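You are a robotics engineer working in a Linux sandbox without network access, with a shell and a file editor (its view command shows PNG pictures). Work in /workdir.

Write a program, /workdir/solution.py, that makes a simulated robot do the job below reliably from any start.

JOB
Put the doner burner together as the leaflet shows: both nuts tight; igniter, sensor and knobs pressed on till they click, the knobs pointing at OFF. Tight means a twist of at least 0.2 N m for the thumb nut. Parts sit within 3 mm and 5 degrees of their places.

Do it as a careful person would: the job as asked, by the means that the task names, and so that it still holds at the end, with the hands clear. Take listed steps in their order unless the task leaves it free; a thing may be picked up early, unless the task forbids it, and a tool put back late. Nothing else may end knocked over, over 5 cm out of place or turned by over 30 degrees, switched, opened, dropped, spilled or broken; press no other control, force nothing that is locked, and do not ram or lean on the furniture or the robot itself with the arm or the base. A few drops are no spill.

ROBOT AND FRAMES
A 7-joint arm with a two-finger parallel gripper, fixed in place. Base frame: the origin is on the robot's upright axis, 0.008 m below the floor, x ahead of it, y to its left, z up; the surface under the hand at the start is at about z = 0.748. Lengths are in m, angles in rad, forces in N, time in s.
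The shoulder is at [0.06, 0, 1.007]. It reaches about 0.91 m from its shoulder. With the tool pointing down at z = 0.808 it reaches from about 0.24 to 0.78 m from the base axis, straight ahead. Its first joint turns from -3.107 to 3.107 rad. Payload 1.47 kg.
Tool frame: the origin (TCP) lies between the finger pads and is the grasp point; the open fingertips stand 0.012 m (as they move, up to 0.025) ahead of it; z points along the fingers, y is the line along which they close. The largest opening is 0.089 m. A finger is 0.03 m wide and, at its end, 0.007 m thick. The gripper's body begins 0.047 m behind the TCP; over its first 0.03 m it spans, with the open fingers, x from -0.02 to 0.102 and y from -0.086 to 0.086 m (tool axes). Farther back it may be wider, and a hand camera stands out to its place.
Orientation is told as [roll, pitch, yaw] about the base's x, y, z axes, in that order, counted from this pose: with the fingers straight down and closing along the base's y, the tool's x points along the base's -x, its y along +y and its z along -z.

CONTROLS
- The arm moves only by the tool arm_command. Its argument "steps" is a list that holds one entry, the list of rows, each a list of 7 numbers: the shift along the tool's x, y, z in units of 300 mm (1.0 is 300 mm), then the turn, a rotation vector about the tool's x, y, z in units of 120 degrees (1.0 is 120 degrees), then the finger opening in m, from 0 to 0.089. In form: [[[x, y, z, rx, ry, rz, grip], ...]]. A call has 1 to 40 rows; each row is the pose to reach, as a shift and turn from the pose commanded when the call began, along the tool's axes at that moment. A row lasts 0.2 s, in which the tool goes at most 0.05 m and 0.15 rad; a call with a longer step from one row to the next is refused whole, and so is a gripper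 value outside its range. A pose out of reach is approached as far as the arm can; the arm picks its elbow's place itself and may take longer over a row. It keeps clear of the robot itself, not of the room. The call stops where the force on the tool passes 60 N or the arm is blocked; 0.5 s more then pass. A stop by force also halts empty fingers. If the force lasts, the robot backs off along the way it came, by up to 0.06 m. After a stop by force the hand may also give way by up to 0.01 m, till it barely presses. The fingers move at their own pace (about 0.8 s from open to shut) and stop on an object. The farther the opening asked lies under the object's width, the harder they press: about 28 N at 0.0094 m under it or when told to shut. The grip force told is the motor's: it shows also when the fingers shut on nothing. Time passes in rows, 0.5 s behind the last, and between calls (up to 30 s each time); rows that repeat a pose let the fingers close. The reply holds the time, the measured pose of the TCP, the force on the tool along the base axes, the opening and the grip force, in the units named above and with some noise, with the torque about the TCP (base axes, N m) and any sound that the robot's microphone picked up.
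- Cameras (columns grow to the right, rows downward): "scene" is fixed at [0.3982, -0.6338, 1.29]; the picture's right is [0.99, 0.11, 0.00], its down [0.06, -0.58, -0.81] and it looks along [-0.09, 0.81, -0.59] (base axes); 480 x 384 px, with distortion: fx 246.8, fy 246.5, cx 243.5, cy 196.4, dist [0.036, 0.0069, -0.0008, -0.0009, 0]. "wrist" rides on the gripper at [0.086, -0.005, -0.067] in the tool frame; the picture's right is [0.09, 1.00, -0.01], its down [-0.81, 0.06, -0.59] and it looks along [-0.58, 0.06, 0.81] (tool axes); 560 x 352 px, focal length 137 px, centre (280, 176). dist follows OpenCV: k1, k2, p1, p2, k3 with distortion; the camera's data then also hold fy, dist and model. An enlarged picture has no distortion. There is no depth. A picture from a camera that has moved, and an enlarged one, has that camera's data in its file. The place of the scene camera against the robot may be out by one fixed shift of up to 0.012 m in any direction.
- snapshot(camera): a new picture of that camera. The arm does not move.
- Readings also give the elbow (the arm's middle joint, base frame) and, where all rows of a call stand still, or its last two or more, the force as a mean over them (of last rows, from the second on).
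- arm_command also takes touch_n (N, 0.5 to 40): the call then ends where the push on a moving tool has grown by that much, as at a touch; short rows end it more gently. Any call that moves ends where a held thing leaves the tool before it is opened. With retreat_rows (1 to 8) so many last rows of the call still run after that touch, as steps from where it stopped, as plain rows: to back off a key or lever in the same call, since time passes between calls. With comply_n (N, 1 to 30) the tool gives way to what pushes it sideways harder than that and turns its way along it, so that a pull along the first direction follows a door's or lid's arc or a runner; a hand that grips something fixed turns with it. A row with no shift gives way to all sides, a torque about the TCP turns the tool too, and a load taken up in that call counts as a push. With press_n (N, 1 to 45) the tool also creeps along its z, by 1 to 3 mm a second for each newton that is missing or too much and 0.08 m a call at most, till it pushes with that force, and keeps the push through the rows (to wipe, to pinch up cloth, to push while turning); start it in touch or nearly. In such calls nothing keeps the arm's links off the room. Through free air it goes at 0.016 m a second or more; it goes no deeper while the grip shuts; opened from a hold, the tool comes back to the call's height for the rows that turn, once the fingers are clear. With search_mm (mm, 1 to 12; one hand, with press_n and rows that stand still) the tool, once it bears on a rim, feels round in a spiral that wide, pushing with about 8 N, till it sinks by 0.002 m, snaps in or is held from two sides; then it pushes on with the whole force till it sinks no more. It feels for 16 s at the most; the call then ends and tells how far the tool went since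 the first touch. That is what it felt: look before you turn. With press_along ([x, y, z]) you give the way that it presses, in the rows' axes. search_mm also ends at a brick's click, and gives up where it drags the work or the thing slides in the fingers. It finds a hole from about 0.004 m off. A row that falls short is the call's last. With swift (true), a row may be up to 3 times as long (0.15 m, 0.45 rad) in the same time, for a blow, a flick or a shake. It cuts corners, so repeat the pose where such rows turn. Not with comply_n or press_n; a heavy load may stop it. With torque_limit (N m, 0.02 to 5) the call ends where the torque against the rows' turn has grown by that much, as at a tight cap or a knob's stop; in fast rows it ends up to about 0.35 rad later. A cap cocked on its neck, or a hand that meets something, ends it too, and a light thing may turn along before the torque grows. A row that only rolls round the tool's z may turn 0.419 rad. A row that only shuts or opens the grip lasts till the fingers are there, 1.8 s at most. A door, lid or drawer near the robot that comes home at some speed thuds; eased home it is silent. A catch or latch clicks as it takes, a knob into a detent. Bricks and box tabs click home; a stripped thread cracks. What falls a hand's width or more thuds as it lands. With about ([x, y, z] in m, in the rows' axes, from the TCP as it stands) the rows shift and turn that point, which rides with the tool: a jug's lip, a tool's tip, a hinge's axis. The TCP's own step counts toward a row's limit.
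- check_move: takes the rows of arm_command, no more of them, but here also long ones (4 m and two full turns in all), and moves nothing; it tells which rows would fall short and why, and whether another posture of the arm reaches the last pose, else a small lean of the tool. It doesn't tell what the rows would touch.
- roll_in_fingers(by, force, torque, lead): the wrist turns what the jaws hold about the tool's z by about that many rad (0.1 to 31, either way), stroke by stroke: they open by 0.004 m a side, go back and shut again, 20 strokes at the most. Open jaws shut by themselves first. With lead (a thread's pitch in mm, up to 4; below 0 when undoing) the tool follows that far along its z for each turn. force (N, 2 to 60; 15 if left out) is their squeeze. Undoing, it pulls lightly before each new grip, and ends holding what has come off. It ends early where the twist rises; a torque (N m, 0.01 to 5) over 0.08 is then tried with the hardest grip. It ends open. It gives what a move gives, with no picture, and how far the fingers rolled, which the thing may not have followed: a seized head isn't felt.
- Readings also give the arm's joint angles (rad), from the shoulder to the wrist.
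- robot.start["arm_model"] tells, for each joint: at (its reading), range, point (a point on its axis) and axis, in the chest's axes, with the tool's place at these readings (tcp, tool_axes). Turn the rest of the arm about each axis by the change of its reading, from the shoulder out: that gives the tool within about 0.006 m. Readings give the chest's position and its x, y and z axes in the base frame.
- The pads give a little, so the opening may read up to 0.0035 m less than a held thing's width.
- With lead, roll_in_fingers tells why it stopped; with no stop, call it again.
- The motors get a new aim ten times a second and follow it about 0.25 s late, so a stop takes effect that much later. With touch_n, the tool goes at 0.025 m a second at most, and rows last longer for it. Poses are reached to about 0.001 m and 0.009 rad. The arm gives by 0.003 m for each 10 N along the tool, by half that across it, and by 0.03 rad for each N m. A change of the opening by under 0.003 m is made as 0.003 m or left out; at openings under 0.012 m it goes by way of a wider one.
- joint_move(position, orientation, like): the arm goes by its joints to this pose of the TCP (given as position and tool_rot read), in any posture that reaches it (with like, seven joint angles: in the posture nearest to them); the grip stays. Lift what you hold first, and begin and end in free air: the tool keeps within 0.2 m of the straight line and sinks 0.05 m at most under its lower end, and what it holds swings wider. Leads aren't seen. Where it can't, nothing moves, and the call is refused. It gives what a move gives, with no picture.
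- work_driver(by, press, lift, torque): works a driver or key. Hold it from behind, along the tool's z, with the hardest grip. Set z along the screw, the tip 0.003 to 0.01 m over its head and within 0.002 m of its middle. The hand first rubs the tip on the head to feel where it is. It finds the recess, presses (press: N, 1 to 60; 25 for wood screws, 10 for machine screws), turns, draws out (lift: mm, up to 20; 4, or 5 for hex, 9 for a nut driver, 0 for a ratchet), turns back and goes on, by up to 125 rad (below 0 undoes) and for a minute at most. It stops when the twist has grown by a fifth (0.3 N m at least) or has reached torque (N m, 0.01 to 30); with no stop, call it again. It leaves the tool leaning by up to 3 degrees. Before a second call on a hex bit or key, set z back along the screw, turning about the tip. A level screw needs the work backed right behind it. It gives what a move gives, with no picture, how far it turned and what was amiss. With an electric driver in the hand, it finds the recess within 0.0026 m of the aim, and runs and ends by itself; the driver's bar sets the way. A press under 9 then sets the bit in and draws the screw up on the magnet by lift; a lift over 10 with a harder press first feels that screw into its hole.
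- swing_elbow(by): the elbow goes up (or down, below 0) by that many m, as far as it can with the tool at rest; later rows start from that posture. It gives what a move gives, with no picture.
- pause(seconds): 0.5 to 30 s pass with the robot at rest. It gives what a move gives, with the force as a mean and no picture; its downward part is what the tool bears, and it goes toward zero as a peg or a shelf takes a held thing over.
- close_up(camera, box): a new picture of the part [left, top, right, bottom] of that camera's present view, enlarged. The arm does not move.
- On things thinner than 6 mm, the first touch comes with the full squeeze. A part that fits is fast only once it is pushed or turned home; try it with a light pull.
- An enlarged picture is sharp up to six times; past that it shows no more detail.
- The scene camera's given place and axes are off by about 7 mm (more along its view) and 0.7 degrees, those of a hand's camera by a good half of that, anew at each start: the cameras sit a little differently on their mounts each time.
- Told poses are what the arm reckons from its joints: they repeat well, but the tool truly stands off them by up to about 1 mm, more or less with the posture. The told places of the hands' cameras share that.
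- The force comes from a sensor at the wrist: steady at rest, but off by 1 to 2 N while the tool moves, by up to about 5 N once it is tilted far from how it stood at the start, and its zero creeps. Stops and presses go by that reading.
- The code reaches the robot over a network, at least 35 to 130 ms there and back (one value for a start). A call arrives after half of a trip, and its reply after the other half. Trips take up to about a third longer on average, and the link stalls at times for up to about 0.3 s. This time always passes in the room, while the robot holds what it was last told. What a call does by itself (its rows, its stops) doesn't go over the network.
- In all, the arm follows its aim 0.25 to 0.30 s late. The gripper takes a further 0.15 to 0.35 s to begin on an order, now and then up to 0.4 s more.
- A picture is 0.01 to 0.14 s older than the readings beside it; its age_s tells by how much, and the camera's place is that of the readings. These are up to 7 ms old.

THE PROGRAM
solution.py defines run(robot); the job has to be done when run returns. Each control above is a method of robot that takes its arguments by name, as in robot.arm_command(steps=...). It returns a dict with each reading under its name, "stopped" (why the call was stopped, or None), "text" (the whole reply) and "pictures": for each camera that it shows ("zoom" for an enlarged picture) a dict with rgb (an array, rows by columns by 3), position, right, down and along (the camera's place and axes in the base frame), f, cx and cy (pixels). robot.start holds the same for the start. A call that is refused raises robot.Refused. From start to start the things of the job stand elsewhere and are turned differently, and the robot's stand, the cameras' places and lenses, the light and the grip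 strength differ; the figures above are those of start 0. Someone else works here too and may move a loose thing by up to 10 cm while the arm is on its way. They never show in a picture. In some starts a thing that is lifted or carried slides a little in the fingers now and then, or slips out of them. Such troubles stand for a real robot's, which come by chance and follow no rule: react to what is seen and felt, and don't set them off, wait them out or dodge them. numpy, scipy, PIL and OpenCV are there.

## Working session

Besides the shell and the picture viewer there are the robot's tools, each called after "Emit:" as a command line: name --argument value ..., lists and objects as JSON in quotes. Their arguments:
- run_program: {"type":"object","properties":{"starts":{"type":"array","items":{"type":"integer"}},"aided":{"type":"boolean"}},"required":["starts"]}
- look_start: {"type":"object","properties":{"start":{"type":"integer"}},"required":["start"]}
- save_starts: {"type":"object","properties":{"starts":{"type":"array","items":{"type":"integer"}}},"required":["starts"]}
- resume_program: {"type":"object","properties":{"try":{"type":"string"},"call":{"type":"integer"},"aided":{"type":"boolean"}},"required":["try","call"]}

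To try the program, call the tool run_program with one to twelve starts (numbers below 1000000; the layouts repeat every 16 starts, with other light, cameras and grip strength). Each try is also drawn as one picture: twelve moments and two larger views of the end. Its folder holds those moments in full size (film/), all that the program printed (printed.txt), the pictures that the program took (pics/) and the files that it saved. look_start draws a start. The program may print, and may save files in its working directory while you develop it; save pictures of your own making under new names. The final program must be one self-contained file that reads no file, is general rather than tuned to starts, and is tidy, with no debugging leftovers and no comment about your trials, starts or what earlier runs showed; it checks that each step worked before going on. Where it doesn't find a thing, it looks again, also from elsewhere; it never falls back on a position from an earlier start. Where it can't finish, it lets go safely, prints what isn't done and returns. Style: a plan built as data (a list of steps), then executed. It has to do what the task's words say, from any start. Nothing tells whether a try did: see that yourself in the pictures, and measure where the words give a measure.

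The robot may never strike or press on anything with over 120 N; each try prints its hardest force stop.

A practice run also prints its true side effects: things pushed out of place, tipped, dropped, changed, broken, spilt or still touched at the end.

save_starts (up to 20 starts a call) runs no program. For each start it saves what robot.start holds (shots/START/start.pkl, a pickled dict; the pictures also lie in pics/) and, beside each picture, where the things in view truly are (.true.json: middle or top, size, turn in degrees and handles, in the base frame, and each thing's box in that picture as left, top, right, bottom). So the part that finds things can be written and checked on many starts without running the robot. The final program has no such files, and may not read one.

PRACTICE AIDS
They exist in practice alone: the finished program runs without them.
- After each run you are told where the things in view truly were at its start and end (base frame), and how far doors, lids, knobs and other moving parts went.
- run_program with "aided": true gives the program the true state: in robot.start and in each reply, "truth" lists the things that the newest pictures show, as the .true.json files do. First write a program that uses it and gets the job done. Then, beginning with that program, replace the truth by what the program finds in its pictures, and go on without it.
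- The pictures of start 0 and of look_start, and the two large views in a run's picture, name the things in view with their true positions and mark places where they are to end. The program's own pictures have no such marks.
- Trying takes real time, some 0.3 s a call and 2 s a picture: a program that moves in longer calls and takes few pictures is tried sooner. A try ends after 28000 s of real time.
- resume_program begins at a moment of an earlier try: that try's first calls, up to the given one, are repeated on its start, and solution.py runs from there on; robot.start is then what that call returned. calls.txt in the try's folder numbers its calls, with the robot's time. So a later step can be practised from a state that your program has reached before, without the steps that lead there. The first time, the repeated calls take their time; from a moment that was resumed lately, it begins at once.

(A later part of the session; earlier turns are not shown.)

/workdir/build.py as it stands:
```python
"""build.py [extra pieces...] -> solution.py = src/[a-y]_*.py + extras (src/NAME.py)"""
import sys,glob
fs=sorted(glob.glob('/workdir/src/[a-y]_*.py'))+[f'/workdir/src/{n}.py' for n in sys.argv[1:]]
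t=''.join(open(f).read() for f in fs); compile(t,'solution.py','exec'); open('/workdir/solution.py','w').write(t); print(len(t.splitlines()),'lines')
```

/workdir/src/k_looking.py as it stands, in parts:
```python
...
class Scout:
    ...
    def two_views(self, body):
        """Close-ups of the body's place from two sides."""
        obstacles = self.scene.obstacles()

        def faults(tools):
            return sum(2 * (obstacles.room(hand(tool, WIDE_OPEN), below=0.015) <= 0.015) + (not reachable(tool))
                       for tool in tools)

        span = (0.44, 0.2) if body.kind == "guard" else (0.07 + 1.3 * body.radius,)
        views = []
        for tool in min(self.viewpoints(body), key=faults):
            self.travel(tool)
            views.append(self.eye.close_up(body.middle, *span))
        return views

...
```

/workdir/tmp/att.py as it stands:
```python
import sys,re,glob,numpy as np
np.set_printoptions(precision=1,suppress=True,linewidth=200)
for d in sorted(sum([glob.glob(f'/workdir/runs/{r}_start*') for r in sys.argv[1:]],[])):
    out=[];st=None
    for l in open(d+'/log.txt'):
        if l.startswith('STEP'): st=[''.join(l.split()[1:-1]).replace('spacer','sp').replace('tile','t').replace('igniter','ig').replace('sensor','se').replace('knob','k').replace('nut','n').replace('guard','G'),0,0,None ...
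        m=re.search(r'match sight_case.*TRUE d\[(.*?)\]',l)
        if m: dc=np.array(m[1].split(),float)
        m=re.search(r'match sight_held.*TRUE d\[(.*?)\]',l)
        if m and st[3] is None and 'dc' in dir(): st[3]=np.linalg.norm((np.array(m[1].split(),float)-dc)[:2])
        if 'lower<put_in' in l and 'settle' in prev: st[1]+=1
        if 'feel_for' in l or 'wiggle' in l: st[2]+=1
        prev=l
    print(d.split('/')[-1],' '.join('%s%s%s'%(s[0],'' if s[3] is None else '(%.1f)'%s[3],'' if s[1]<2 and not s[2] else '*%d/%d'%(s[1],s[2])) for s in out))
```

View /workdir/tmp/o.png

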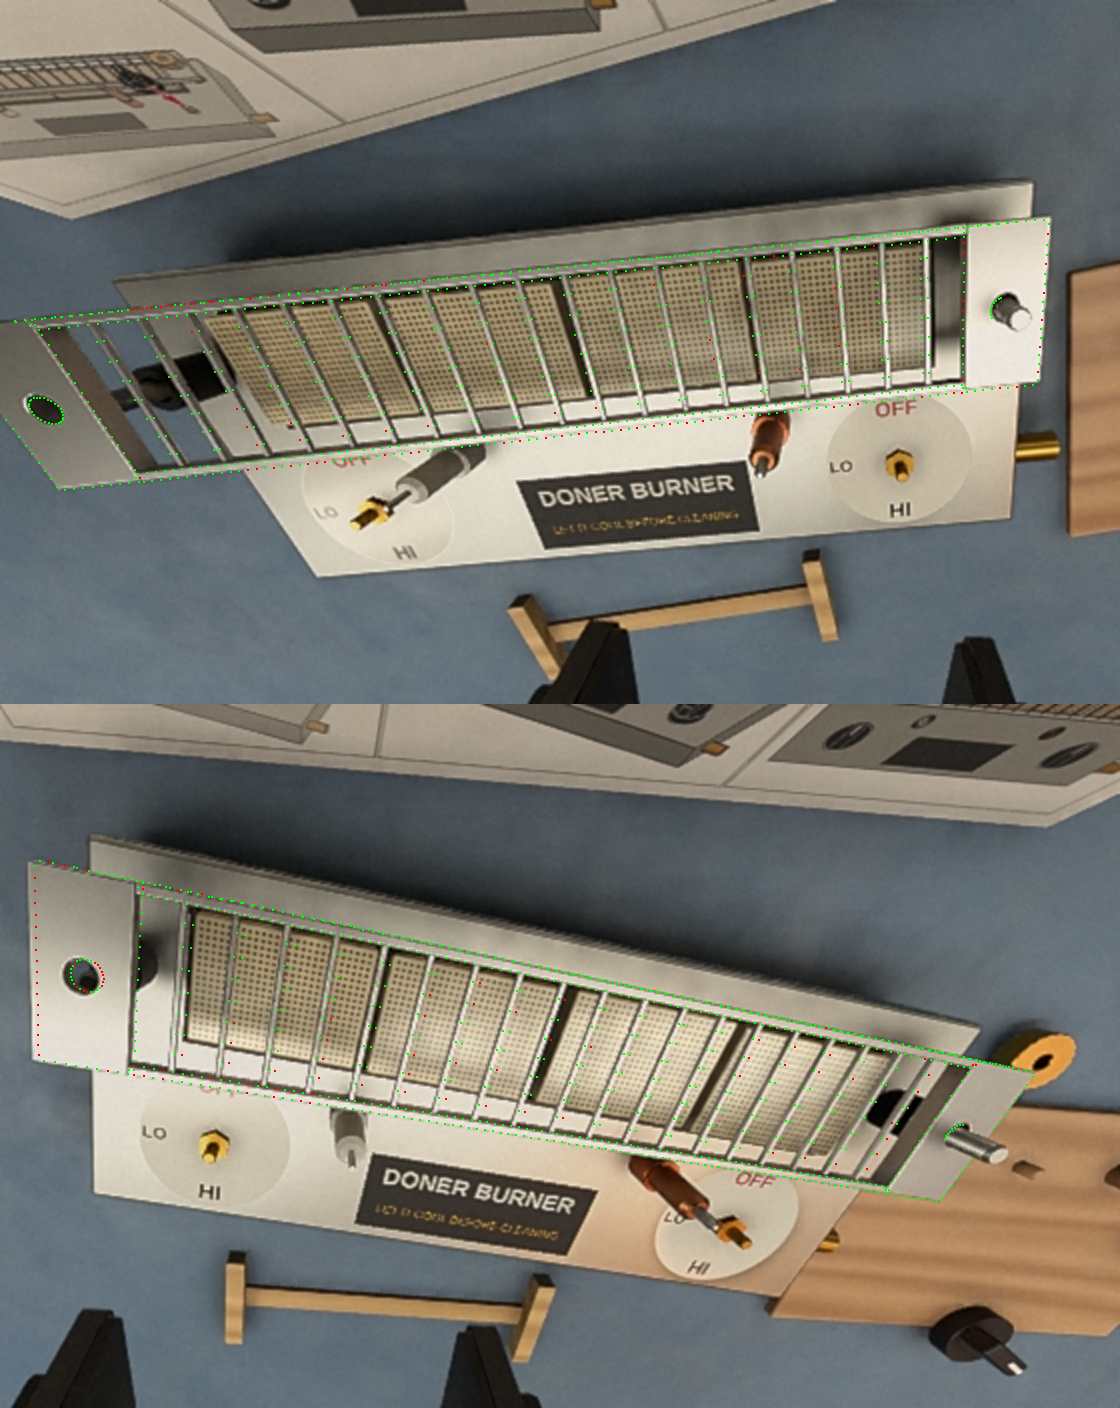

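```bash
cd /workdir && grep -h "RECOG.*guard" runs/021_start*/log.txt | sed 's/  */ /g' | cut -c1-220; grep -h "sight_case" runs/021_start*/log.txt | awk '{print $4}' | sort -n | head -8 | xargs; sed -i 's/span = (0.44, 0.2)/span = (0.48, 0.2)/' src/k_looking.py; sed -i "s/if 'lower<put_in' in l/if 'lower<insert' in l/; s/'feel_for' in l or 'wiggle' in l/' insert<' in l/" tmp/att.py; python3 build.py dbg
```

```text
 RECOG inspect v[107, 108] guard[0.5203 0.0289 0.7554] yaw65 tilt0 -> guard[0.5188 0.0301 0.7539] yaw65 tilt5 0.76 TRUE d[0.2 0.9 1.1] yaw66 tilt5
 RECOG check v[114, 115] guard[ 0.7158 -0.0768 0.8122] yaw65 tilt0 -> guard[ 0.7153 -0.0783 0.812 ] yaw66 tilt0 0.49 TRUE d[ 2.7 1.3 14. ] yaw65 tilt5
 RECOG inspect v[117, 118] guard[0.5357 0.0224 0.7655] yaw113 tilt0 -> guard[0.5351 0.022 0.7665] yaw113 tilt0 0.82 TRUE d[-0.1 -0. 0.5] yaw113 tilt0
 RECOG check v[122, 123] guard[0.7452 0.0496 0.8177] yaw-92 tilt0 -> guard[0.7451 0.0493 0.8179] yaw-92 tilt0 0.68 TRUE d[-0.1 -0.3 0.1] yaw-92 tilt0
0.47 0.54 0.57 0.57 0.57 0.57 0.59 0.59
1881 lines
```

Emit:
run_program --starts '[10,11,12,13,14,15]' --aided true

```text
start 10: the program ran to its end; ended at 1291 s after 778 calls; force stops 0; side effects: none; picture: runs/023_start10/film.png
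truly, at the start (base frame, m): burner case middle [0.723, 0.026, 0.778], turned -85.0 degrees; burner tile middle [0.592, 0.542, 0.738], turned -160.0 degrees; burner tile middle [0.763, 0.371, 0.738], turned -91.0 degrees; burner tile middle [0.444, 0.381, 0.738], turned -8.0 degrees; burner tile middle [0.629, 0.341, 0.738], turned -35.0 degrees; burner guard middle [0.55, 0.078, 0.75], turned 83.0 degrees; spacer middle [0.503, -0.153, 0.743], turned -39.0 degrees; spacer middle [0.382, -0.31, 0.743], turned 161.0 degrees; thumb nut middle [0.759, -0.297, 0.739], turned -57.0 degrees; gas knob middle [0.624, -0.366, 0.754], turned -52.0 degrees; spark igniter middle [0.687, -0.369, 0.766], turned 158.0 degrees; thumb nut middle [0.594, -0.256, 0.747], turned -117.0 degrees; gas knob middle [0.549, -0.477, 0.746], turned 153.0 degrees; flame sensor middle [0.67, -0.304, 0.766], turned -55.0 degrees; parts board middle [0.606, -0.306, 0.743], turned -73.0 degrees; guard rest middle [0.55, 0.078, 0.739], turned -97.0 degrees
truly, at the end (base frame, m): burner case middle [0.723, 0.026, 0.778], turned -85.0 degrees; burner tile middle [0.75, 0.151, 0.784], turned -85.0 degrees; burner tile middle [0.756, 0.079, 0.784], turned -85.0 degrees; burner tile middle [0.761, 0.005, 0.784], turned -85.0 degrees; burner tile middle [0.768, -0.068, 0.784], turned -85.0 degrees; burner guard middle [0.759, 0.043, 0.804], turned -85.0 degrees; spacer middle [0.745, 0.21, 0.789], turned -152.0 degrees; thumb nut middle [0.745, 0.21, 0.816], turned -10.0 degrees; gas knob middle [0.695, -0.094, 0.797], turned -86.0 degrees; spark igniter middle [0.706, 0.111, 0.805], turned -167.0 degrees; thumb nut middle [0.772, -0.127, 0.816], turned -94.0 degrees; gas knob middle [0.674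, 0.166, 0.797], turned -86.0 degrees; flame sensor middle [0.718, -0.035, 0.805], turned -41.0 degrees; burner leaflet middle [0.94, 0.042, 0.854], turned -87.0 degrees; guard rest middle [0.55, 0.078, 0.739], turned -97.0 degrees; parts board middle [0.606, -0.306, 0.743], turned -73.0 degrees

start 11: the program ran to its end; ended at 1233 s after 666 calls; force stops 0; side effects: none; picture: runs/023_start11/film.png
truly, at the start (base frame, m): burner case middle [0.649, 0.099, 0.777], turned -64.0 degrees; burner tile middle [0.355, 0.44, 0.738], turned -44.0 degrees; burner tile middle [0.754, 0.421, 0.738], turned -36.0 degrees; burner tile middle [0.659, 0.355, 0.738], turned 155.0 degrees; burner tile middle [0.531, 0.398, 0.738], turned -7.0 degrees; burner guard middle [0.456, 0.095, 0.75], turned 103.0 degrees; spacer middle [0.527, -0.105, 0.742], turned -84.0 degrees; spacer middle [0.528, -0.393, 0.742], turned -148.0 degrees; thumb nut middle [0.463, -0.45, 0.738], turned 146.0 degrees; gas knob middle [0.344, -0.25, 0.745], turned 162.0 degrees; spark igniter middle [0.694, -0.357, 0.765], turned 56.0 degrees; thumb nut middle [0.421, -0.386, 0.738], turned -51.0 degrees; gas knob middle [0.631, -0.373, 0.753], turned -22.0 degrees; flame sensor middle [0.719, -0.375, 0.765], turned -119.0 degrees; guard rest middle [0.442, 0.118, 0.738], turned -72.0 degrees; parts board middle [0.648, -0.333, 0.742], turned -55.0 degrees
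truly, at the end (base frame, m): burner case middle [0.646, 0.098, 0.777], turned -65.0 degrees; burner tile middle [0.627, 0.221, 0.783], turned 115.0 degrees; burner tile middle [0.659, 0.156, 0.783], turned -65.0 degrees; burner tile middle [0.721, 0.026, 0.783], turned 115.0 degrees; burner tile middle [0.689, 0.092, 0.783], turned -65.0 degrees; burner guard middle [0.674, 0.125, 0.803], turned -65.0 degrees; spacer middle [0.603, 0.275, 0.787], turned 91.0 degrees; thumb nut middle [0.603, 0.274, 0.814], turned 129.0 degrees; gas knob middle [0.553, 0.209, 0.796], turned -65.0 degrees; spark igniter middle [0.601, 0.169, 0.803], turned 95.0 degrees; thumb nut middle [0.745, -0.026, 0.814], turned -100.0 degrees; gas knob middle [0.663, -0.023, 0.796], turned -65.0 degrees; flame sensor middle [0.663, 0.039, 0.803], turned -79.0 degrees; burner leaflet middle [0.938, 0.05, 0.863], turned -86.0 degrees; guard rest middle [0.442, 0.118, 0.738], turned -71.0 degrees; parts board middle [0.648, -0.333, 0.742], turned -55.0 degrees

start 12: the program ran to its end; ended at 409 s after 262 calls; force stops 0; side effects: none; picture: runs/023_start12/film.png
truly, at the start (base frame, m): burner case middle [0.698, -0.09, 0.784], turned -84.0 degrees; burner tile middle [0.637, 0.158, 0.744], turned 86.0 degrees; burner tile middle [0.709, 0.233, 0.744], turned -52.0 degrees; burner tile middle [0.633, 0.283, 0.744], turned 135.0 degrees; burner tile middle [0.336, 0.062, 0.744], turned 71.0 degrees; burner guard middle [0.516, -0.096, 0.756], turned 88.0 degrees; spacer middle [0.462, -0.196, 0.749], turned 55.0 degrees; spacer middle [0.454, -0.275, 0.749], turned 105.0 degrees; thumb nut middle [0.729, -0.359, 0.745], turned 96.0 degrees; gas knob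 middle [0.501, -0.425, 0.761], turned -119.0 degrees; spark igniter middle [0.609, -0.474, 0.773], turned -102.0 degrees; thumb nut middle [0.438, -0.353, 0.745], turned -79.0 degrees; gas knob middle [0.4, -0.479, 0.752], turned 93.0 degrees; flame sensor middle [0.574, -0.551, 0.773], turned 1.0 degrees; guard rest middle [0.533, -0.084, 0.745], turned -89.0 degrees
truly, at the end (base frame, m): burner case middle [0.698, -0.09, 0.784], turned -84.0 degrees; burner tile middle [0.73, -0.037, 0.79], turned -85.0 degrees; burner tile middle [0.723, 0.034, 0.79], turned -85.0 degrees; burner tile middle [0.744, -0.183, 0.79], turned 96.0 degrees; burner tile middle [0.736, -0.11, 0.79], turned -84.0 degrees; burner guard middle [0.516, -0.096, 0.756], turned 88.0 degrees; spacer middle [0.462, -0.196, 0.749], turned 55.0 degrees; spacer middle [0.454, -0.275, 0.749], turned 105.0 degrees; thumb nut middle [0.729, -0.359, 0.745], turned 96.0 degrees; gas knob middle [0.501, -0.425, 0.761], turned -119.0 degrees; spark igniter middle [0.68, -0.006, 0.811], turned -56.0 degrees; thumb nut middle [0.438, -0.353, 0.745], turned -79.0 degrees; gas knob middle [0.4, -0.479, 0.752], turned 93.0 degrees; flame sensor middle [0.574, -0.551, 0.773], turned 1.0 degrees; guard rest middle [0.533, -0.084, 0.745], turned -89.0 degrees

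start 13: the program ran to its end; ended at 1322 s after 766 calls; force stops 0; side effects: none; picture: runs/023_start13/film.png
truly, at the start (base frame, m): burner case middle [0.655, 0.205, 0.785], turned -90.0 degrees; burner tile middle [0.421, 0.466, 0.746], turned -171.0 degrees; burner tile middle [0.314, 0.566, 0.746], turned 135.0 degrees; burner tile middle [0.365, 0.213, 0.746], turned -49.0 degrees; burner tile middle [0.615, 0.531, 0.746], turned -48.0 degrees; burner guard middle [0.508, 0.222, 0.758], turned -94.0 degrees; spacer middle [0.505, -0.354, 0.75], turned 18.0 degrees; spacer middle [0.703, -0.069, 0.75], turned 68.0 degrees; thumb nut middle [0.592, -0.1, 0.755], turned -152.0 degrees; gas knob middle [0.463, -0.175, 0.754], turned -159.0 degrees; spark igniter middle [0.679, -0.228, 0.774], turned -115.0 degrees; thumb nut middle [0.86, -0.068, 0.746], turned -86.0 degrees; gas knob middle [0.591, -0.356, 0.754], turned -97.0 degrees; flame sensor middle [0.645, -0.177, 0.774], turned 49.0 degrees; guard rest middle [0.514, 0.216, 0.747], turned -86.0 degrees; parts board middle [0.618, -0.161, 0.75], turned -61.0 degrees
truly, at the end (base frame, m): burner case middle [0.655, 0.205, 0.785], turned -90.0 degrees; burner tile middle [0.691, 0.109, 0.791], turned -90.0 degrees; burner tile middle [0.691, 0.254, 0.791], turned 90.0 degrees; burner tile middle [0.691, 0.181, 0.791], turned 90.0 degrees; burner tile middle [0.69, 0.326, 0.791], turned 90.0 degrees; burner guard middle [0.691, 0.217, 0.811], turned -90.0 degrees; spacer middle [0.69, 0.385, 0.796], turned 70.0 degrees; thumb nut middle [0.691, 0.051, 0.822], turned -121.0 degrees; gas knob middle [0.618, 0.089, 0.804], turned -90.0 degrees; spark igniter middle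 [0.644, 0.29, 0.812], turned -53.0 degrees; thumb nut middle [0.69, 0.384, 0.822], turned -38.0 degrees; gas knob middle [0.617, 0.346, 0.804], turned -90.0 degrees; flame sensor middle [0.644, 0.146, 0.812], turned 77.0 degrees; guard rest middle [0.514, 0.216, 0.747], turned -86.0 degrees; parts board middle [0.618, -0.161, 0.75], turned -61.0 degrees; burner leaflet middle [0.897, 0.308, 0.868], turned -82.0 degrees

start 14: the program ran to its end; ended at 354 s after 220 calls; force stops 0; side effects: none; picture: runs/023_start14/film.png
truly, at the start (base frame, m): burner case middle [0.7, 0.169, 0.791], turned -72.0 degrees; burner tile middle [0.561, 0.454, 0.752], turned 101.0 degrees; burner tile middle [0.298, 0.396, 0.752], turned 51.0 degrees; burner tile middle [0.543, 0.586, 0.752], turned 178.0 degrees; burner tile middle [0.777, 0.412, 0.752], turned 78.0 degrees; burner guard middle [0.492, 0.218, 0.763], turned 89.0 degrees; spacer middle [0.758, -0.152, 0.756], turned 15.0 degrees; spacer middle [0.503, -0.281, 0.756], turned -125.0 degrees; thumb nut middle [0.835, -0.163, 0.752], turned 84.0 degrees; gas knob middle [0.562, -0.266, 0.768], turned -37.0 degrees; spark igniter middle [0.651, -0.299, 0.779], turned 148.0 degrees; thumb nut middle [0.392, -0.25, 0.752], turned 177.0 degrees; gas knob middle [0.494, -0.343, 0.76], turned 7.0 degrees; flame sensor middle [0.65, -0.239, 0.779], turned -3.0 degrees; guard rest middle [0.492, 0.218, 0.752], turned -91.0 degrees; parts board middle [0.61, -0.238, 0.756], turned -94.0 degrees
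truly, at the end (base frame, m): burner case middle [0.7, 0.169, 0.791], turned -72.0 degrees; burner tile middle [0.741, 0.158, 0.796], turned -72.0 degrees; burner tile middle [0.697, 0.293, 0.796], turned 108.0 degrees; burner tile middle [0.72, 0.226, 0.796], turned -72.0 degrees; burner tile middle [0.777, 0.412, 0.752], turned 78.0 degrees; burner guard middle [0.492, 0.218, 0.763], turned 89.0 degrees; spacer middle [0.758, -0.152, 0.756], turned 15.0 degrees; spacer middle [0.503, -0.281, 0.756], turned -125.0 degrees; thumb nut middle [0.835, -0.163, 0.752], turned 84.0 degrees; gas knob middle [0.562, -0.266, 0.768], turned -37.0 degrees; spark igniter middle [0.651, -0.299, 0.779], turned 148.0 degrees; thumb nut middle [0.392, -0.25, 0.752], turned 177.0 degrees; gas knob middle [0.494, -0.343, 0.76], turned 7.0 degrees; flame sensor middle [0.65, -0.239, 0.779], turned -3.0 degrees; burner leaflet middle [0.944, 0.126, 0.877], turned -90.0 degrees; guard rest middle [0.492, 0.218, 0.752], turned -91.0 degrees

start 15: the program ran to its end; ended at 551 s after 368 calls; force stops 0; side effects: none; picture: runs/023_start15/film.png
truly, at the start (base frame, m): burner case middle [0.701, -0.066, 0.781], turned -80.0 degrees; burner tile middle [0.548, 0.196, 0.743], turned 69.0 degrees; burner tile middle [0.33, 0.118, 0.743], turned -14.0 degrees; burner tile middle [0.556, 0.43, 0.743], turned 60.0 degrees; burner tile middle [0.654, 0.291, 0.743], turned 158.0 degrees; burner guard middle [0.54, -0.052, 0.754], turned -94.0 degrees; spacer middle [0.522, -0.26, 0.747], turned 67.0 degrees; spacer middle [0.474, -0.363, 0.747], turned -80.0 degrees; thumb nut middle [0.467, -0.2, 0.744], turned 175.0 degrees; gas knob middle [0.579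, -0.428, 0.758], turned -96.0 degrees; spark igniter middle [0.631, -0.462, 0.769], turned -47.0 degrees; thumb nut middle [0.363, -0.038, 0.744], turned -2.0 degrees; gas knob middle [0.351, -0.461, 0.75], turned -8.0 degrees; flame sensor middle [0.66, -0.424, 0.769], turned -137.0 degrees; guard rest middle [0.531, -0.027, 0.743], turned -81.0 degrees; parts board middle [0.609, -0.4, 0.747], turned -99.0 degrees
truly, at the end (base frame, m): burner case middle [0.702, -0.063, 0.781], turned -79.0 degrees; burner tile middle [0.726, -0.011, 0.786], turned -79.0 degrees; burner tile middle [0.714, 0.055, 0.786], turned -79.0 degrees; burner tile middle [0.739, -0.078, 0.786], turned -79.0 degrees; burner tile middle [0.752, -0.146, 0.786], turned 101.0 degrees; burner guard middle [0.538, -0.052, 0.754], turned -94.0 degrees; spacer middle [0.763, -0.199, 0.79], turned 63.0 degrees; spacer middle [0.702, 0.11, 0.79], turned 69.0 degrees; thumb nut middle [0.467, -0.2, 0.744], turned 175.0 degrees; gas knob middle [0.579, -0.428, 0.758], turned -96.0 degrees; spark igniter middle [0.677, 0.013, 0.805], turned -10.0 degrees; thumb nut middle [0.363, -0.038, 0.744], turned -2.0 degrees; gas knob middle [0.351, -0.461, 0.75], turned -8.0 degrees; flame sensor middle [0.703, -0.12, 0.805], turned -110.0 degrees; guard rest middle [0.53, -0.026, 0.743], turned -81.0 degrees
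```

```bash
cd /workdir && ls && ./sm 023 2>&1 | head -150
```

```text
build.py
ctx
dat.py
data
lib.py
ll
mont.py
pics
runs
shots
sm
solution.py
src
start0
tmp
== /workdir/runs/023_start10 14 steps
  SETDOWN tile
PRINT sensor: the arm was stopped (stopped in row 4: the held thing left the tool; the commanded pose is now the measured one)
TTTTTTTTTTTTTTTF
== /workdir/runs/023_start11 13 steps
  SETDOWN tile
TTTTTTTTTTTTTTTT
== /workdir/runs/023_start12 11 steps
PRINT sensor: the fingers find no way to the sensor
PRINT sensor: the fingers find no way to the sensor
PRINT sensor: the fingers find no way to the sensor
PRINT sensor: the fingers find no way to the sensor
PRINT sensor: the fingers find no way to the sensor
PRINT sensor: the fingers find no way to the sensor
PRINT Stopped: sensor failed time and again. Not done: sensor, spacer 1, spacer 2, guard, nut 1, nut 2, knob 1, knob 2.

== /workdir/runs/023_start13 13 steps
  SETDOWN tile
TTTTTFTFTTFTFTTF
== /workdir/runs/023_start14 12 steps
PRINT tile 1: the fingers find no way to the tile
PRINT tile 1: the fingers did not get hold of the tile
PRINT tile 3: the fingers find no way to the tile
PRINT tile 4: the fingers find no way to the tile
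PRINT tile 4: the fingers find no way to the tile
PRINT tile 4: the fingers find no way to the tile
PRINT tile 4: the fingers find no way to the tile
PRINT tile 4: the fingers find no way to the tile
PRINT tile 4: the fingers find no way to the tile
PRINT Stopped: tile 4 failed time and again. Not done: tile 4, igniter, sensor, spacer 1, spacer 2, guard, nut 1, nut 2, knob 1, knob 2.

== /workdir/runs/023_start15 14 steps
PRINT guard: the arm was stopped (stopped in row 1: the held thing left the tool; the commanded pose is now the measured one)
PRINT guard: the fingers find no way to the guard
PRINT guard: the fingers find no way to the guard
PRINT guard: the fingers find no way to the guard
PRINT guard: the fingers find no way to the guard
PRINT guard: the fingers find no way to the guard
PRINT Stopped: guard failed time and again. Not done: guard, nut 1, nut 2, knob 1, knob 2.
```

```bash
cd /workdir && wc -l src/*.py && cat src/j_plan.py src/m_run.py
```

```text
   104 src/a_base.py
   167 src/b_solids.py
    99 src/c_shapes.py
    89 src/collect.py
   160 src/d_vision.py
    73 src/dbg.py
   186 src/e_arm.py
    86 src/exp1.py
    75 src/exp2.py
    26 src/exp3.py
   195 src/f_search.py
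    63 src/g_eye.py
   149 src/h_scene.py
   113 src/i_grasps.py
    27 src/j_plan.py
   201 src/k_looking.py
   309 src/l_fitting.py
    35 src/m_run.py
    25 src/xp.py
  2182 total


# ---------------------------------------------------------------- the plan

@dataclass(frozen=True, eq=False)
class Step:
    """One part goes to its spot on the case. Heights are those of its foot over the case's top, in mm."""
    name: str
    kind: str
    spot: tuple
    mouth: float            # where it meets its pocket, socket, stud or stem
    caught: float           # from where on it can only go further in
    rest: float             # how far it goes in by its own weight
    home: float             # where it ends
    ways: int               # in how many turns about its axis it fits
    finish: str = ""        # "click" or "screw"


PLAN = [
    *(Step(f"tile {n}", "tile", spot, RIM_TOP, 2.3, 0, 0, 2) for n, spot in enumerate(POCKETS, 1)),
    Step("igniter", "igniter", SOCKETS[0], SOCKET_TOP, 8, 3.5, 2, 24, "click"),
    Step("sensor", "sensor", SOCKETS[1], SOCKET_TOP, 8, 3.5, 2, 24, "click"),
    *(Step(f"spacer {n}", "spacer", spot, STUD_TOP, 20, 0, 0, 24) for n, spot in enumerate(STUDS, 1)),
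    Step("guard", "guard", (0, STUDS[0][1]), STUD_TOP, 27, 22, 22, 2),
    *(Step(f"nut {n}", "nut", spot, STUD_TOP, 41, 37.5, 30, 24, "screw") for n, spot in enumerate(STUDS, 1)),
    *(Step(f"knob {n}", "knob", spot, STEM_TOP, 10.5, 7, 5.5, 1, "click") for n, spot in enumerate(DIALS, 1)),
]


# ---------------------------------------------------------------- the job

def recover(fitter):
    for _ in range(3):
        try:
            return fitter.free_hand()
        except Trouble as trouble:
            print(f"freeing the hand: {trouble}")
    if fitter.held:
        fitter.lay_down(OVER_ALL)


def carry_out(fitter, step):
    for _ in range(6):
        try:
            return fitter.do(step)
        except (Trouble, fitter.arm.robot.Refused) as trouble:
            print(f"{step.name}: {trouble}")
            recover(fitter)
    raise Lost(f"{step.name} failed time and again")


def run(robot):
    fitter, left = Fitter(robot), list(PLAN)
    try:
        fitter.get_bearings()
        while left:
            carry_out(fitter, left[0])
            left.pop(0)
    except (Trouble, Lost, robot.Refused) as reason:
        print(f"Stopped: {reason}. Not done: {', '.join(step.name for step in left)}.")
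    if fitter.scene:
        fitter.rise(OVER_ALL)
```

```bash
cd /workdir && cat src/a_base.py src/b_solids.py src/c_shapes.py
```

```text
"""Puts the doner burner together as its leaflet shows.

The hand camera is calibrated on the burner case, every part is found by fitting its
shape to the edges in close-up pictures, and a list of steps (PLAN) is worked through.
Shapes are given in mm at nominal size; everything else is in m, rad, N and the base frame.
"""
from dataclasses import dataclass, field, replace
from functools import cached_property, lru_cache
from itertools import product, takewhile

import cv2
import numpy as np
from scipy import ndimage
from scipy.spatial.transform import Rotation

UP = np.array([0.0, 0.0, 1.0])
MM = 0.001


class Trouble(Exception):
    """An action did not work out; its step may be tried again."""


class Lost(Exception):
    """The job cannot go on."""


# ---------------------------------------------------------------- geometry

def turn(vector):
    return Rotation.from_rotvec(vector).as_matrix()


def turn_z(angle):
    return turn(UP * angle)


def turn_vector(matrix):
    return Rotation.from_matrix(matrix).as_rotvec()


def norm(v):
    return np.linalg.norm(v, axis=-1)


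def unit(v):
    v = np.asarray(v, float)
    return v / (norm(v)[..., None] + 1e-12)


def wrap(angle):
    return (angle + np.pi) % (2 * np.pi) - np.pi


def turns(count, first=0.0):
    return first + np.arange(count) * 2 * np.pi / count


def heading(angle):
    return np.stack([np.cos(angle), np.sin(angle), np.zeros_like(angle)], -1)


def bearing(v):
    return np.arctan2(v[1], v[0])


def angle_between(a, b):
    return np.arctan2(norm(np.cross(a, b)), np.dot(a, b))


def swing(a, b):
    """The shortest turn, as a rotation vector, that takes direction a to b."""
    return unit(np.cross(a, b)) * angle_between(a, b)


@dataclass(frozen=True, eq=False)
class Pose:
    p: np.ndarray = field(default_factory=lambda: np.zeros(3))
    R: np.ndarray = field(default_factory=lambda: np.eye(3))

    def __mul__(self, other):
        return Pose(self.R @ other.p + self.p, self.R @ other.R)

    def inverse(self):
        return Pose(-self.R.T @ self.p, self.R.T)

    def out(self, points):
        return np.asarray(points) @ self.R.T + self.p

    def into(self, points):
        return (np.asarray(points) - self.p) @ self.R

    def shifted(self, by):
        return Pose(self.p + by, self.R)

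    def turned(self, vector, about=None):
        about = self.p if about is None else about
        R = turn(vector)
        return Pose(about + R @ (self.p - about), R @ self.R)


def angle_off(a, b):
    """The angle by which two poses are turned against each other."""
    return norm(turn_vector(a.R @ b.R.T))


# ---------------------------------------------------------------- solids and their edges
# An edge sample is a row: point (3), tangent (3), sign. Seen from outside, sign +1 means
# that the side to the left of the tangent is the brighter one, -1 the darker, 0 either.

def line_samples(a, b, step, sign=0):
    a, b = np.asarray(a, float), np.asarray(b, float)
    n = max(1, int(norm(b - a) / step))
    points = a + np.outer((np.arange(n) + 0.5) / n, b - a)
    return np.column_stack([points, np.tile(unit(b - a), (n, 1)), np.full(n, sign)])


def ring_samples(x, y, z, r, step, sign=0):
    n = max(12, int(2 * np.pi * r / step))
    out = heading(np.arange(n) * 2 * np.pi / n)
    return np.column_stack([out * r + [x, y, z], np.cross(UP, out), np.full(n, sign)])


def rect_samples(x0, x1, y0, y1, z, step, sign=0):
    corners = [(x0, y0, z), (x1, y0, z), (x1, y1, z), (x0, y1, z)]
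    return np.vstack([line_samples(corners[i - 1], corners[i], step, sign) for i in range(4)])


def slab(start, way, low, high):
    way = np.where(np.abs(way) < 1e-9, 1e-9, way)
    a, b = (low - start) / way, (high - start) / way
    return np.minimum(a, b), np.maximum(a, b)


class Box:
    def __init__(self, x0, x1, y0, y1, z0, z1, edges="top bottom sides"):
        self.low, self.high = np.array([x0, y0, z0], float), np.array([x1, y1, z1], float)
        self.edges = edges

    def fixed_edges(self, step):
        (x0, y0, z0), (x1, y1, z1) = self.low, self.high
        found = [rect_samples(x0, x1, y0, y1, z, step)
                 for z, name in ((z1, "top"), (z0, "bottom")) if name in self.edges]
        if "sides" in self.edges:
            found += [line_samples((x, y, z0), (x, y, z1), step) for x in (x0, x1) for y in (y0, y1)]
        return found

    def contour(self, eye, step):
        return []

    def crossing(self, start, way, margin):
        near, far = slab(start, way, self.low - margin, self.high + margin)
        return near.max(-1), far.min(-1)

    def distance(self, points):
        outside = np.maximum(self.low - points, points - self.high)
        return norm(np.maximum(outside, 0)) + np.minimum(outside.max(-1), 0)

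    def surface(self, step):
        axes = [np.linspace(a, b, int((b - a) / step) + 2) for a, b in zip(self.low, self.high)]
        points = np.stack(np.meshgrid(*axes), -1).reshape(-1, 3)
        return points[self.distance(points) > -1e-6]


class Cylinder:
    def __init__(self, r, z0, z1, x=0.0, y=0.0, edges="top bottom sides"):
        self.r, self.z0, self.z1, self.xy, self.edges = r, z0, z1, np.array([x, y], float), edges

    def fixed_edges(self, step):
        return [ring_samples(*self.xy, z, self.r, step)
                for z, name in ((self.z1, "top"), (self.z0, "bottom")) if name in self.edges]

    def contour(self, eye, step):
        to_eye = eye[:2] - self.xy
        if "sides" not in self.edges or norm(to_eye) < 1.5 * self.r:
            return []
        half = np.arccos(self.r / norm(to_eye))
        feet = [self.xy + self.r * heading(bearing(to_eye) + side * half)[:2] for side in (-1, 1)]
        return [line_samples((*foot, self.z0), (*foot, self.z1), step) for foot in feet]

    def crossing(self, start, way, margin):
        near, far = slab(start[..., 2], way[..., 2], self.z0 - margin, self.z1 + margin)
        offset, flat = start[..., :2] - self.xy, way[..., :2]
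        a, b = (flat ** 2).sum(-1) + 1e-12, (offset * flat).sum(-1)
        square = b * b - a * ((offset ** 2).sum(-1) - (self.r + margin) ** 2)
        root = np.sign(square) * np.sqrt(np.abs(square))
        return np.maximum(near, (-b - root) / a), np.minimum(far, (-b + root) / a)

    def distance(self, points):
        outside = np.stack([norm(points[..., :2] - self.xy) - self.r,
                            np.maximum(self.z0 - points[..., 2], points[..., 2] - self.z1)], -1)
        return norm(np.maximum(outside, 0)) + np.minimum(outside.max(-1), 0)

    def surface(self, step):
        levels = np.linspace(self.z0, self.z1, int((self.z1 - self.z0) / step) + 2)
        rings = [(z, self.r) for z in levels] + [(z, self.r / 2) for z in (self.z0, self.z1)]
        return np.vstack([ring_samples(*self.xy, z, r, step)[:, :3] for z, r in rings])


class Shape:
    """A union of solids with marks (prints, holes) on it. A dark shape shows no creases."""

    def __init__(self, solids, marks=(), step=1.5, grain=4.0, dark=False):
        self.solids, self.step, self.dark = solids, step, dark
        self.fixed = np.vstack([e for solid in solids for e in solid.fixed_edges(step)] + [np.zeros((0, 7))])
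        self.marks = np.vstack([*marks, np.zeros((0, 7))])
        self.cloud = np.vstack([solid.surface(grain) for solid in solids])
        self.cloud = self.cloud[self.distance(self.cloud) > -0.1]
        self.middle = (self.cloud.min(0) + self.cloud.max(0)) / 2
        self.radius = norm(self.cloud - self.middle).max()
        self.width = np.ptp(self.cloud[:, 1])

    def hides(self, points, eye, margin):
        hidden = np.zeros(points.shape[:-1], bool)
        for solid in self.solids:
            near, far = solid.crossing(points, eye - points, margin)
            hidden |= (far > near) & (far > 0) & (near < 1)
        return hidden

    def visible_edges(self, eye):
        samples = np.vstack([self.fixed] + [e for s in self.solids for e in s.contour(eye, self.step)])
        if self.dark:
            left = 0.3 * unit(np.cross(eye - samples[:, :3], samples[:, 3:6]))
            covered = [self.hides(2 * (samples[:, :3] + side * left) - eye, eye, 0) for side in (-1, 1)]
            samples[:, 6] = covered[0].astype(float) - covered[1]
            samples = samples[samples[:, 6] != 0]
        samples = np.vstack([samples, self.marks])
        return samples[~self.hides(samples[:, :3], eye, -0.15)]

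    def distance(self, points):
        return np.min([solid.distance(points) for solid in self.solids], 0)


@dataclass(frozen=True, eq=False)
class Body:
    """A shape of a given size at a pose."""
    kind: str
    shape: Shape
    pose: Pose
    scale: float = 1.0

    def out(self, points):
        return self.pose.out(np.asarray(points, float) * (self.scale * MM))

    def into(self, points):
        return self.pose.into(points) / (self.scale * MM)

    def at(self, pose):
        return replace(self, pose=pose)

    def distance(self, points):
        return self.shape.distance(self.into(points)) * self.scale * MM

    def hides(self, points, eye, margin=1.0):
        return self.shape.hides(self.into(points), self.into(eye), margin)

    @property
    def middle(self):
        return self.out(self.shape.middle)

    @property
    def radius(self):
        return self.shape.radius * self.scale * MM

    @property
    def cloud(self):
        return self.out(self.shape.cloud)

    @property
    def axis(self):
        return self.pose.R[:, 2]


# ---------------------------------------------------------------- the things of the job
# The case's frame: origin in the middle of its top, x toward the gas inlet, y toward the tiles.

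CASE_HEIGHT, STUD_TOP, SOCKET_TOP, STEM_TOP, RIM_TOP = 44.0, 46.0, 14.0, 16.0, 3.6
POCKETS = [(-105, 35), (-35, 35), (35, 35), (105, 35)]
STUDS = [(-162, 35), (162, 35)]
SOCKETS = [(-70, -10), (70, -10)]
DIALS = [(-125, -36), (125, -36)]
BOARD_TOP, REST_TOP = 8.0, 14.0


def case_shape():
    solids = [Box(-178.1, 178.1, -73.4, 74.6, -CASE_HEIGHT, 0, "top"),
              Box(-141.5, 141.5, 8.4, 61.6, 0, RIM_TOP, ""), Box(178, 204, -44, -28, -30, -14, "")]
    marks = [rect_samples(-54.8, 54.8, -67.7, -28.4, 0, 2, -1)]
    marks += [rect_samples(-141.5, 141.5, 8.4, 61.6, z, 2.5, -1) for z in (0, RIM_TOP)]
    for stud, socket, dial in zip(STUDS, SOCKETS, DIALS):
        solids += [Cylinder(3.8, 0, STUD_TOP - 0.8, *stud), Cylinder(7.85, 0, SOCKET_TOP, *socket),
                   Cylinder(6.5, 0, 5, *dial, ""), Cylinder(2.8, 5, STEM_TOP - 0.3, *dial, "top sides")]
        marks += [ring_samples(*dial, 0, 33.5, 3), ring_samples(*socket, SOCKET_TOP, 3.3, 1.5, -1)]
    return Shape(solids, marks, step=2.0, grain=6.0)


def guard_shape():
    frame = [(147.6, 176, -28, 28), (-176, -147.6, -28, 28), (-149, 149, 25, 28), (-149, 149, -28, -25)]
    bars = [line_samples((x + side, -23, 5.6), (x + side, 23, 5.6), 6)
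            for x in 14.95 * np.arange(-9, 10) for side in (-1.15, 1.15)]
    holes = [ring_samples(x, 0, 7.8, 4.6, 1.0) for x, _ in STUDS]
    solids = [Box(*extent, 0.5, 7.8, "top bottom") for extent in frame] + [Box(-149, 149, -26, 26, 3, 5.6, "")]
    return Shape(solids, bars + holes, step=3.0)


def probe_shape(tip_radius, tip_top):
    return Shape([Cylinder(3, 0, 13, edges="bottom sides"), Cylinder(6, 11.8, 36),
                  Cylinder(3.5, 36, 38.5, edges=""), Cylinder(tip_radius, 38.5, tip_top, edges="top sides")],
                 step=1.0, grain=3.0)


def board_shape():
    posts = [Cylinder(3.2, BOARD_TOP, 16, x, 42, "") for x in (-86, -30)]
    posts += [Cylinder(7, BOARD_TOP, 22, x, 42, "top") for x in (28, 85)]
    return Shape([Box(-114.5, 114.5, -74.5, 74.5, 0, BOARD_TOP - 0.4, "top")] + posts,
                 [ring_samples(x, 42, 22, 3.6, 1.0, -1) for x in (28, 85)], step=4.0, grain=5.0)


SHAPES = {
    "case": case_shape(),
    "board": board_shape(),
    "rest": Shape([Box(99, 111, -36, 36, 0, REST_TOP, "top"), Box(-111, -99, -36, 36, 0, REST_TOP, "top"),
                   Box(-100, 100, -7, 7, 0, 4, "top")], step=3.0),
    "guard": guard_shape(),
    "tile": Shape([Box(-32.4, 32.4, -22.4, 22.4, 0.4, 12.5)], step=2.0),
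    "igniter": probe_shape(1.33, 49.5),
    "sensor": probe_shape(2.3, 48.5),
    "spacer": Shape([Cylinder(8.9, 0.2, 21.8)], [ring_samples(0, 0, 21.8, 5.3, 1.5, -1),
                                                 ring_samples(0, 0, 0.2, 5.3, 1.5, 1)], 1.2, 3.0, dark=True),
    "nut": Shape([Cylinder(13.45, 4, 14), Cylinder(8, 0, 4, edges="bottom sides")],
                 [ring_samples(0, 0, 14, 4.4, 0.8, -1), ring_samples(0, 0, 0, 4.4, 0.8, 1)], 1.3, 3.0),
    "knob": Shape([Cylinder(19, 0, 11.4), Box(-5.4, 5.4, -17.4, 17.4, 10.4, 26.8)],
                  [rect_samples(-1.42, 1.42, 2.9, 16.2, 28, 0.6, 1)], dark=True),
}


# ---------------------------------------------------------------- the hand

def tip_depth(opening):
    """How far the fingertips stand ahead of the TCP; they swing on links."""
    return np.sqrt(0.055 ** 2 - (opening / 2 - 0.0092) ** 2) - 0.0304


def mirrored(x0, x1, y0, y1, z0, z1):
    return [Box(x0, x1, y0, y1, z0, z1), Box(x0, x1, -y1, -y0, z0, z1)]


def finger_outline(opening):
    """The ends of the fingers as the hand camera sees them."""
    y, z = opening / MM / 2, tip_depth(opening) / MM - 1.8
    shape = Shape(mirrored(-14.3, 13.5, y, y + 1.1, z - 34, z + 1) + mirrored(-16.8, 16.1, y + 1, y + 6.9, z - 34, z),
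                  step=0.7, grain=20, dark=True)
    shape.fixed = shape.fixed[shape.fixed[:, 2] > z - 14]
    return shape


@lru_cache(maxsize=256)
def hand_shape(opening_mm, whole):
    """The room that the fingers and the gripper take; whole: with the camera and the wrist."""
    y, z = opening_mm / 2, tip_depth(opening_mm * MM) / MM
    solids = (mirrored(-16, 16, y, y + 7, z - 18, z) + mirrored(-16.5, 16.5, y, y + 12, z - 36, z - 18)
              + mirrored(-19, 19, y, y + 24, z - 52, z - 36) + mirrored(-19, 19, min(y, 12), y + 42, -47, z - 52)
              + [Box(-30, 30, -86, 86, -77, -47)])
    if whole:
        solids += [Box(30, 104, -32, 32, -115, -47), Box(-45, 60, -62, 62, -300, -77)]
    return Shape(solids, grain=300)


def hand(tool, opening, whole=True):
    return Body("hand", hand_shape(round(opening / MM), whole), tool)
```

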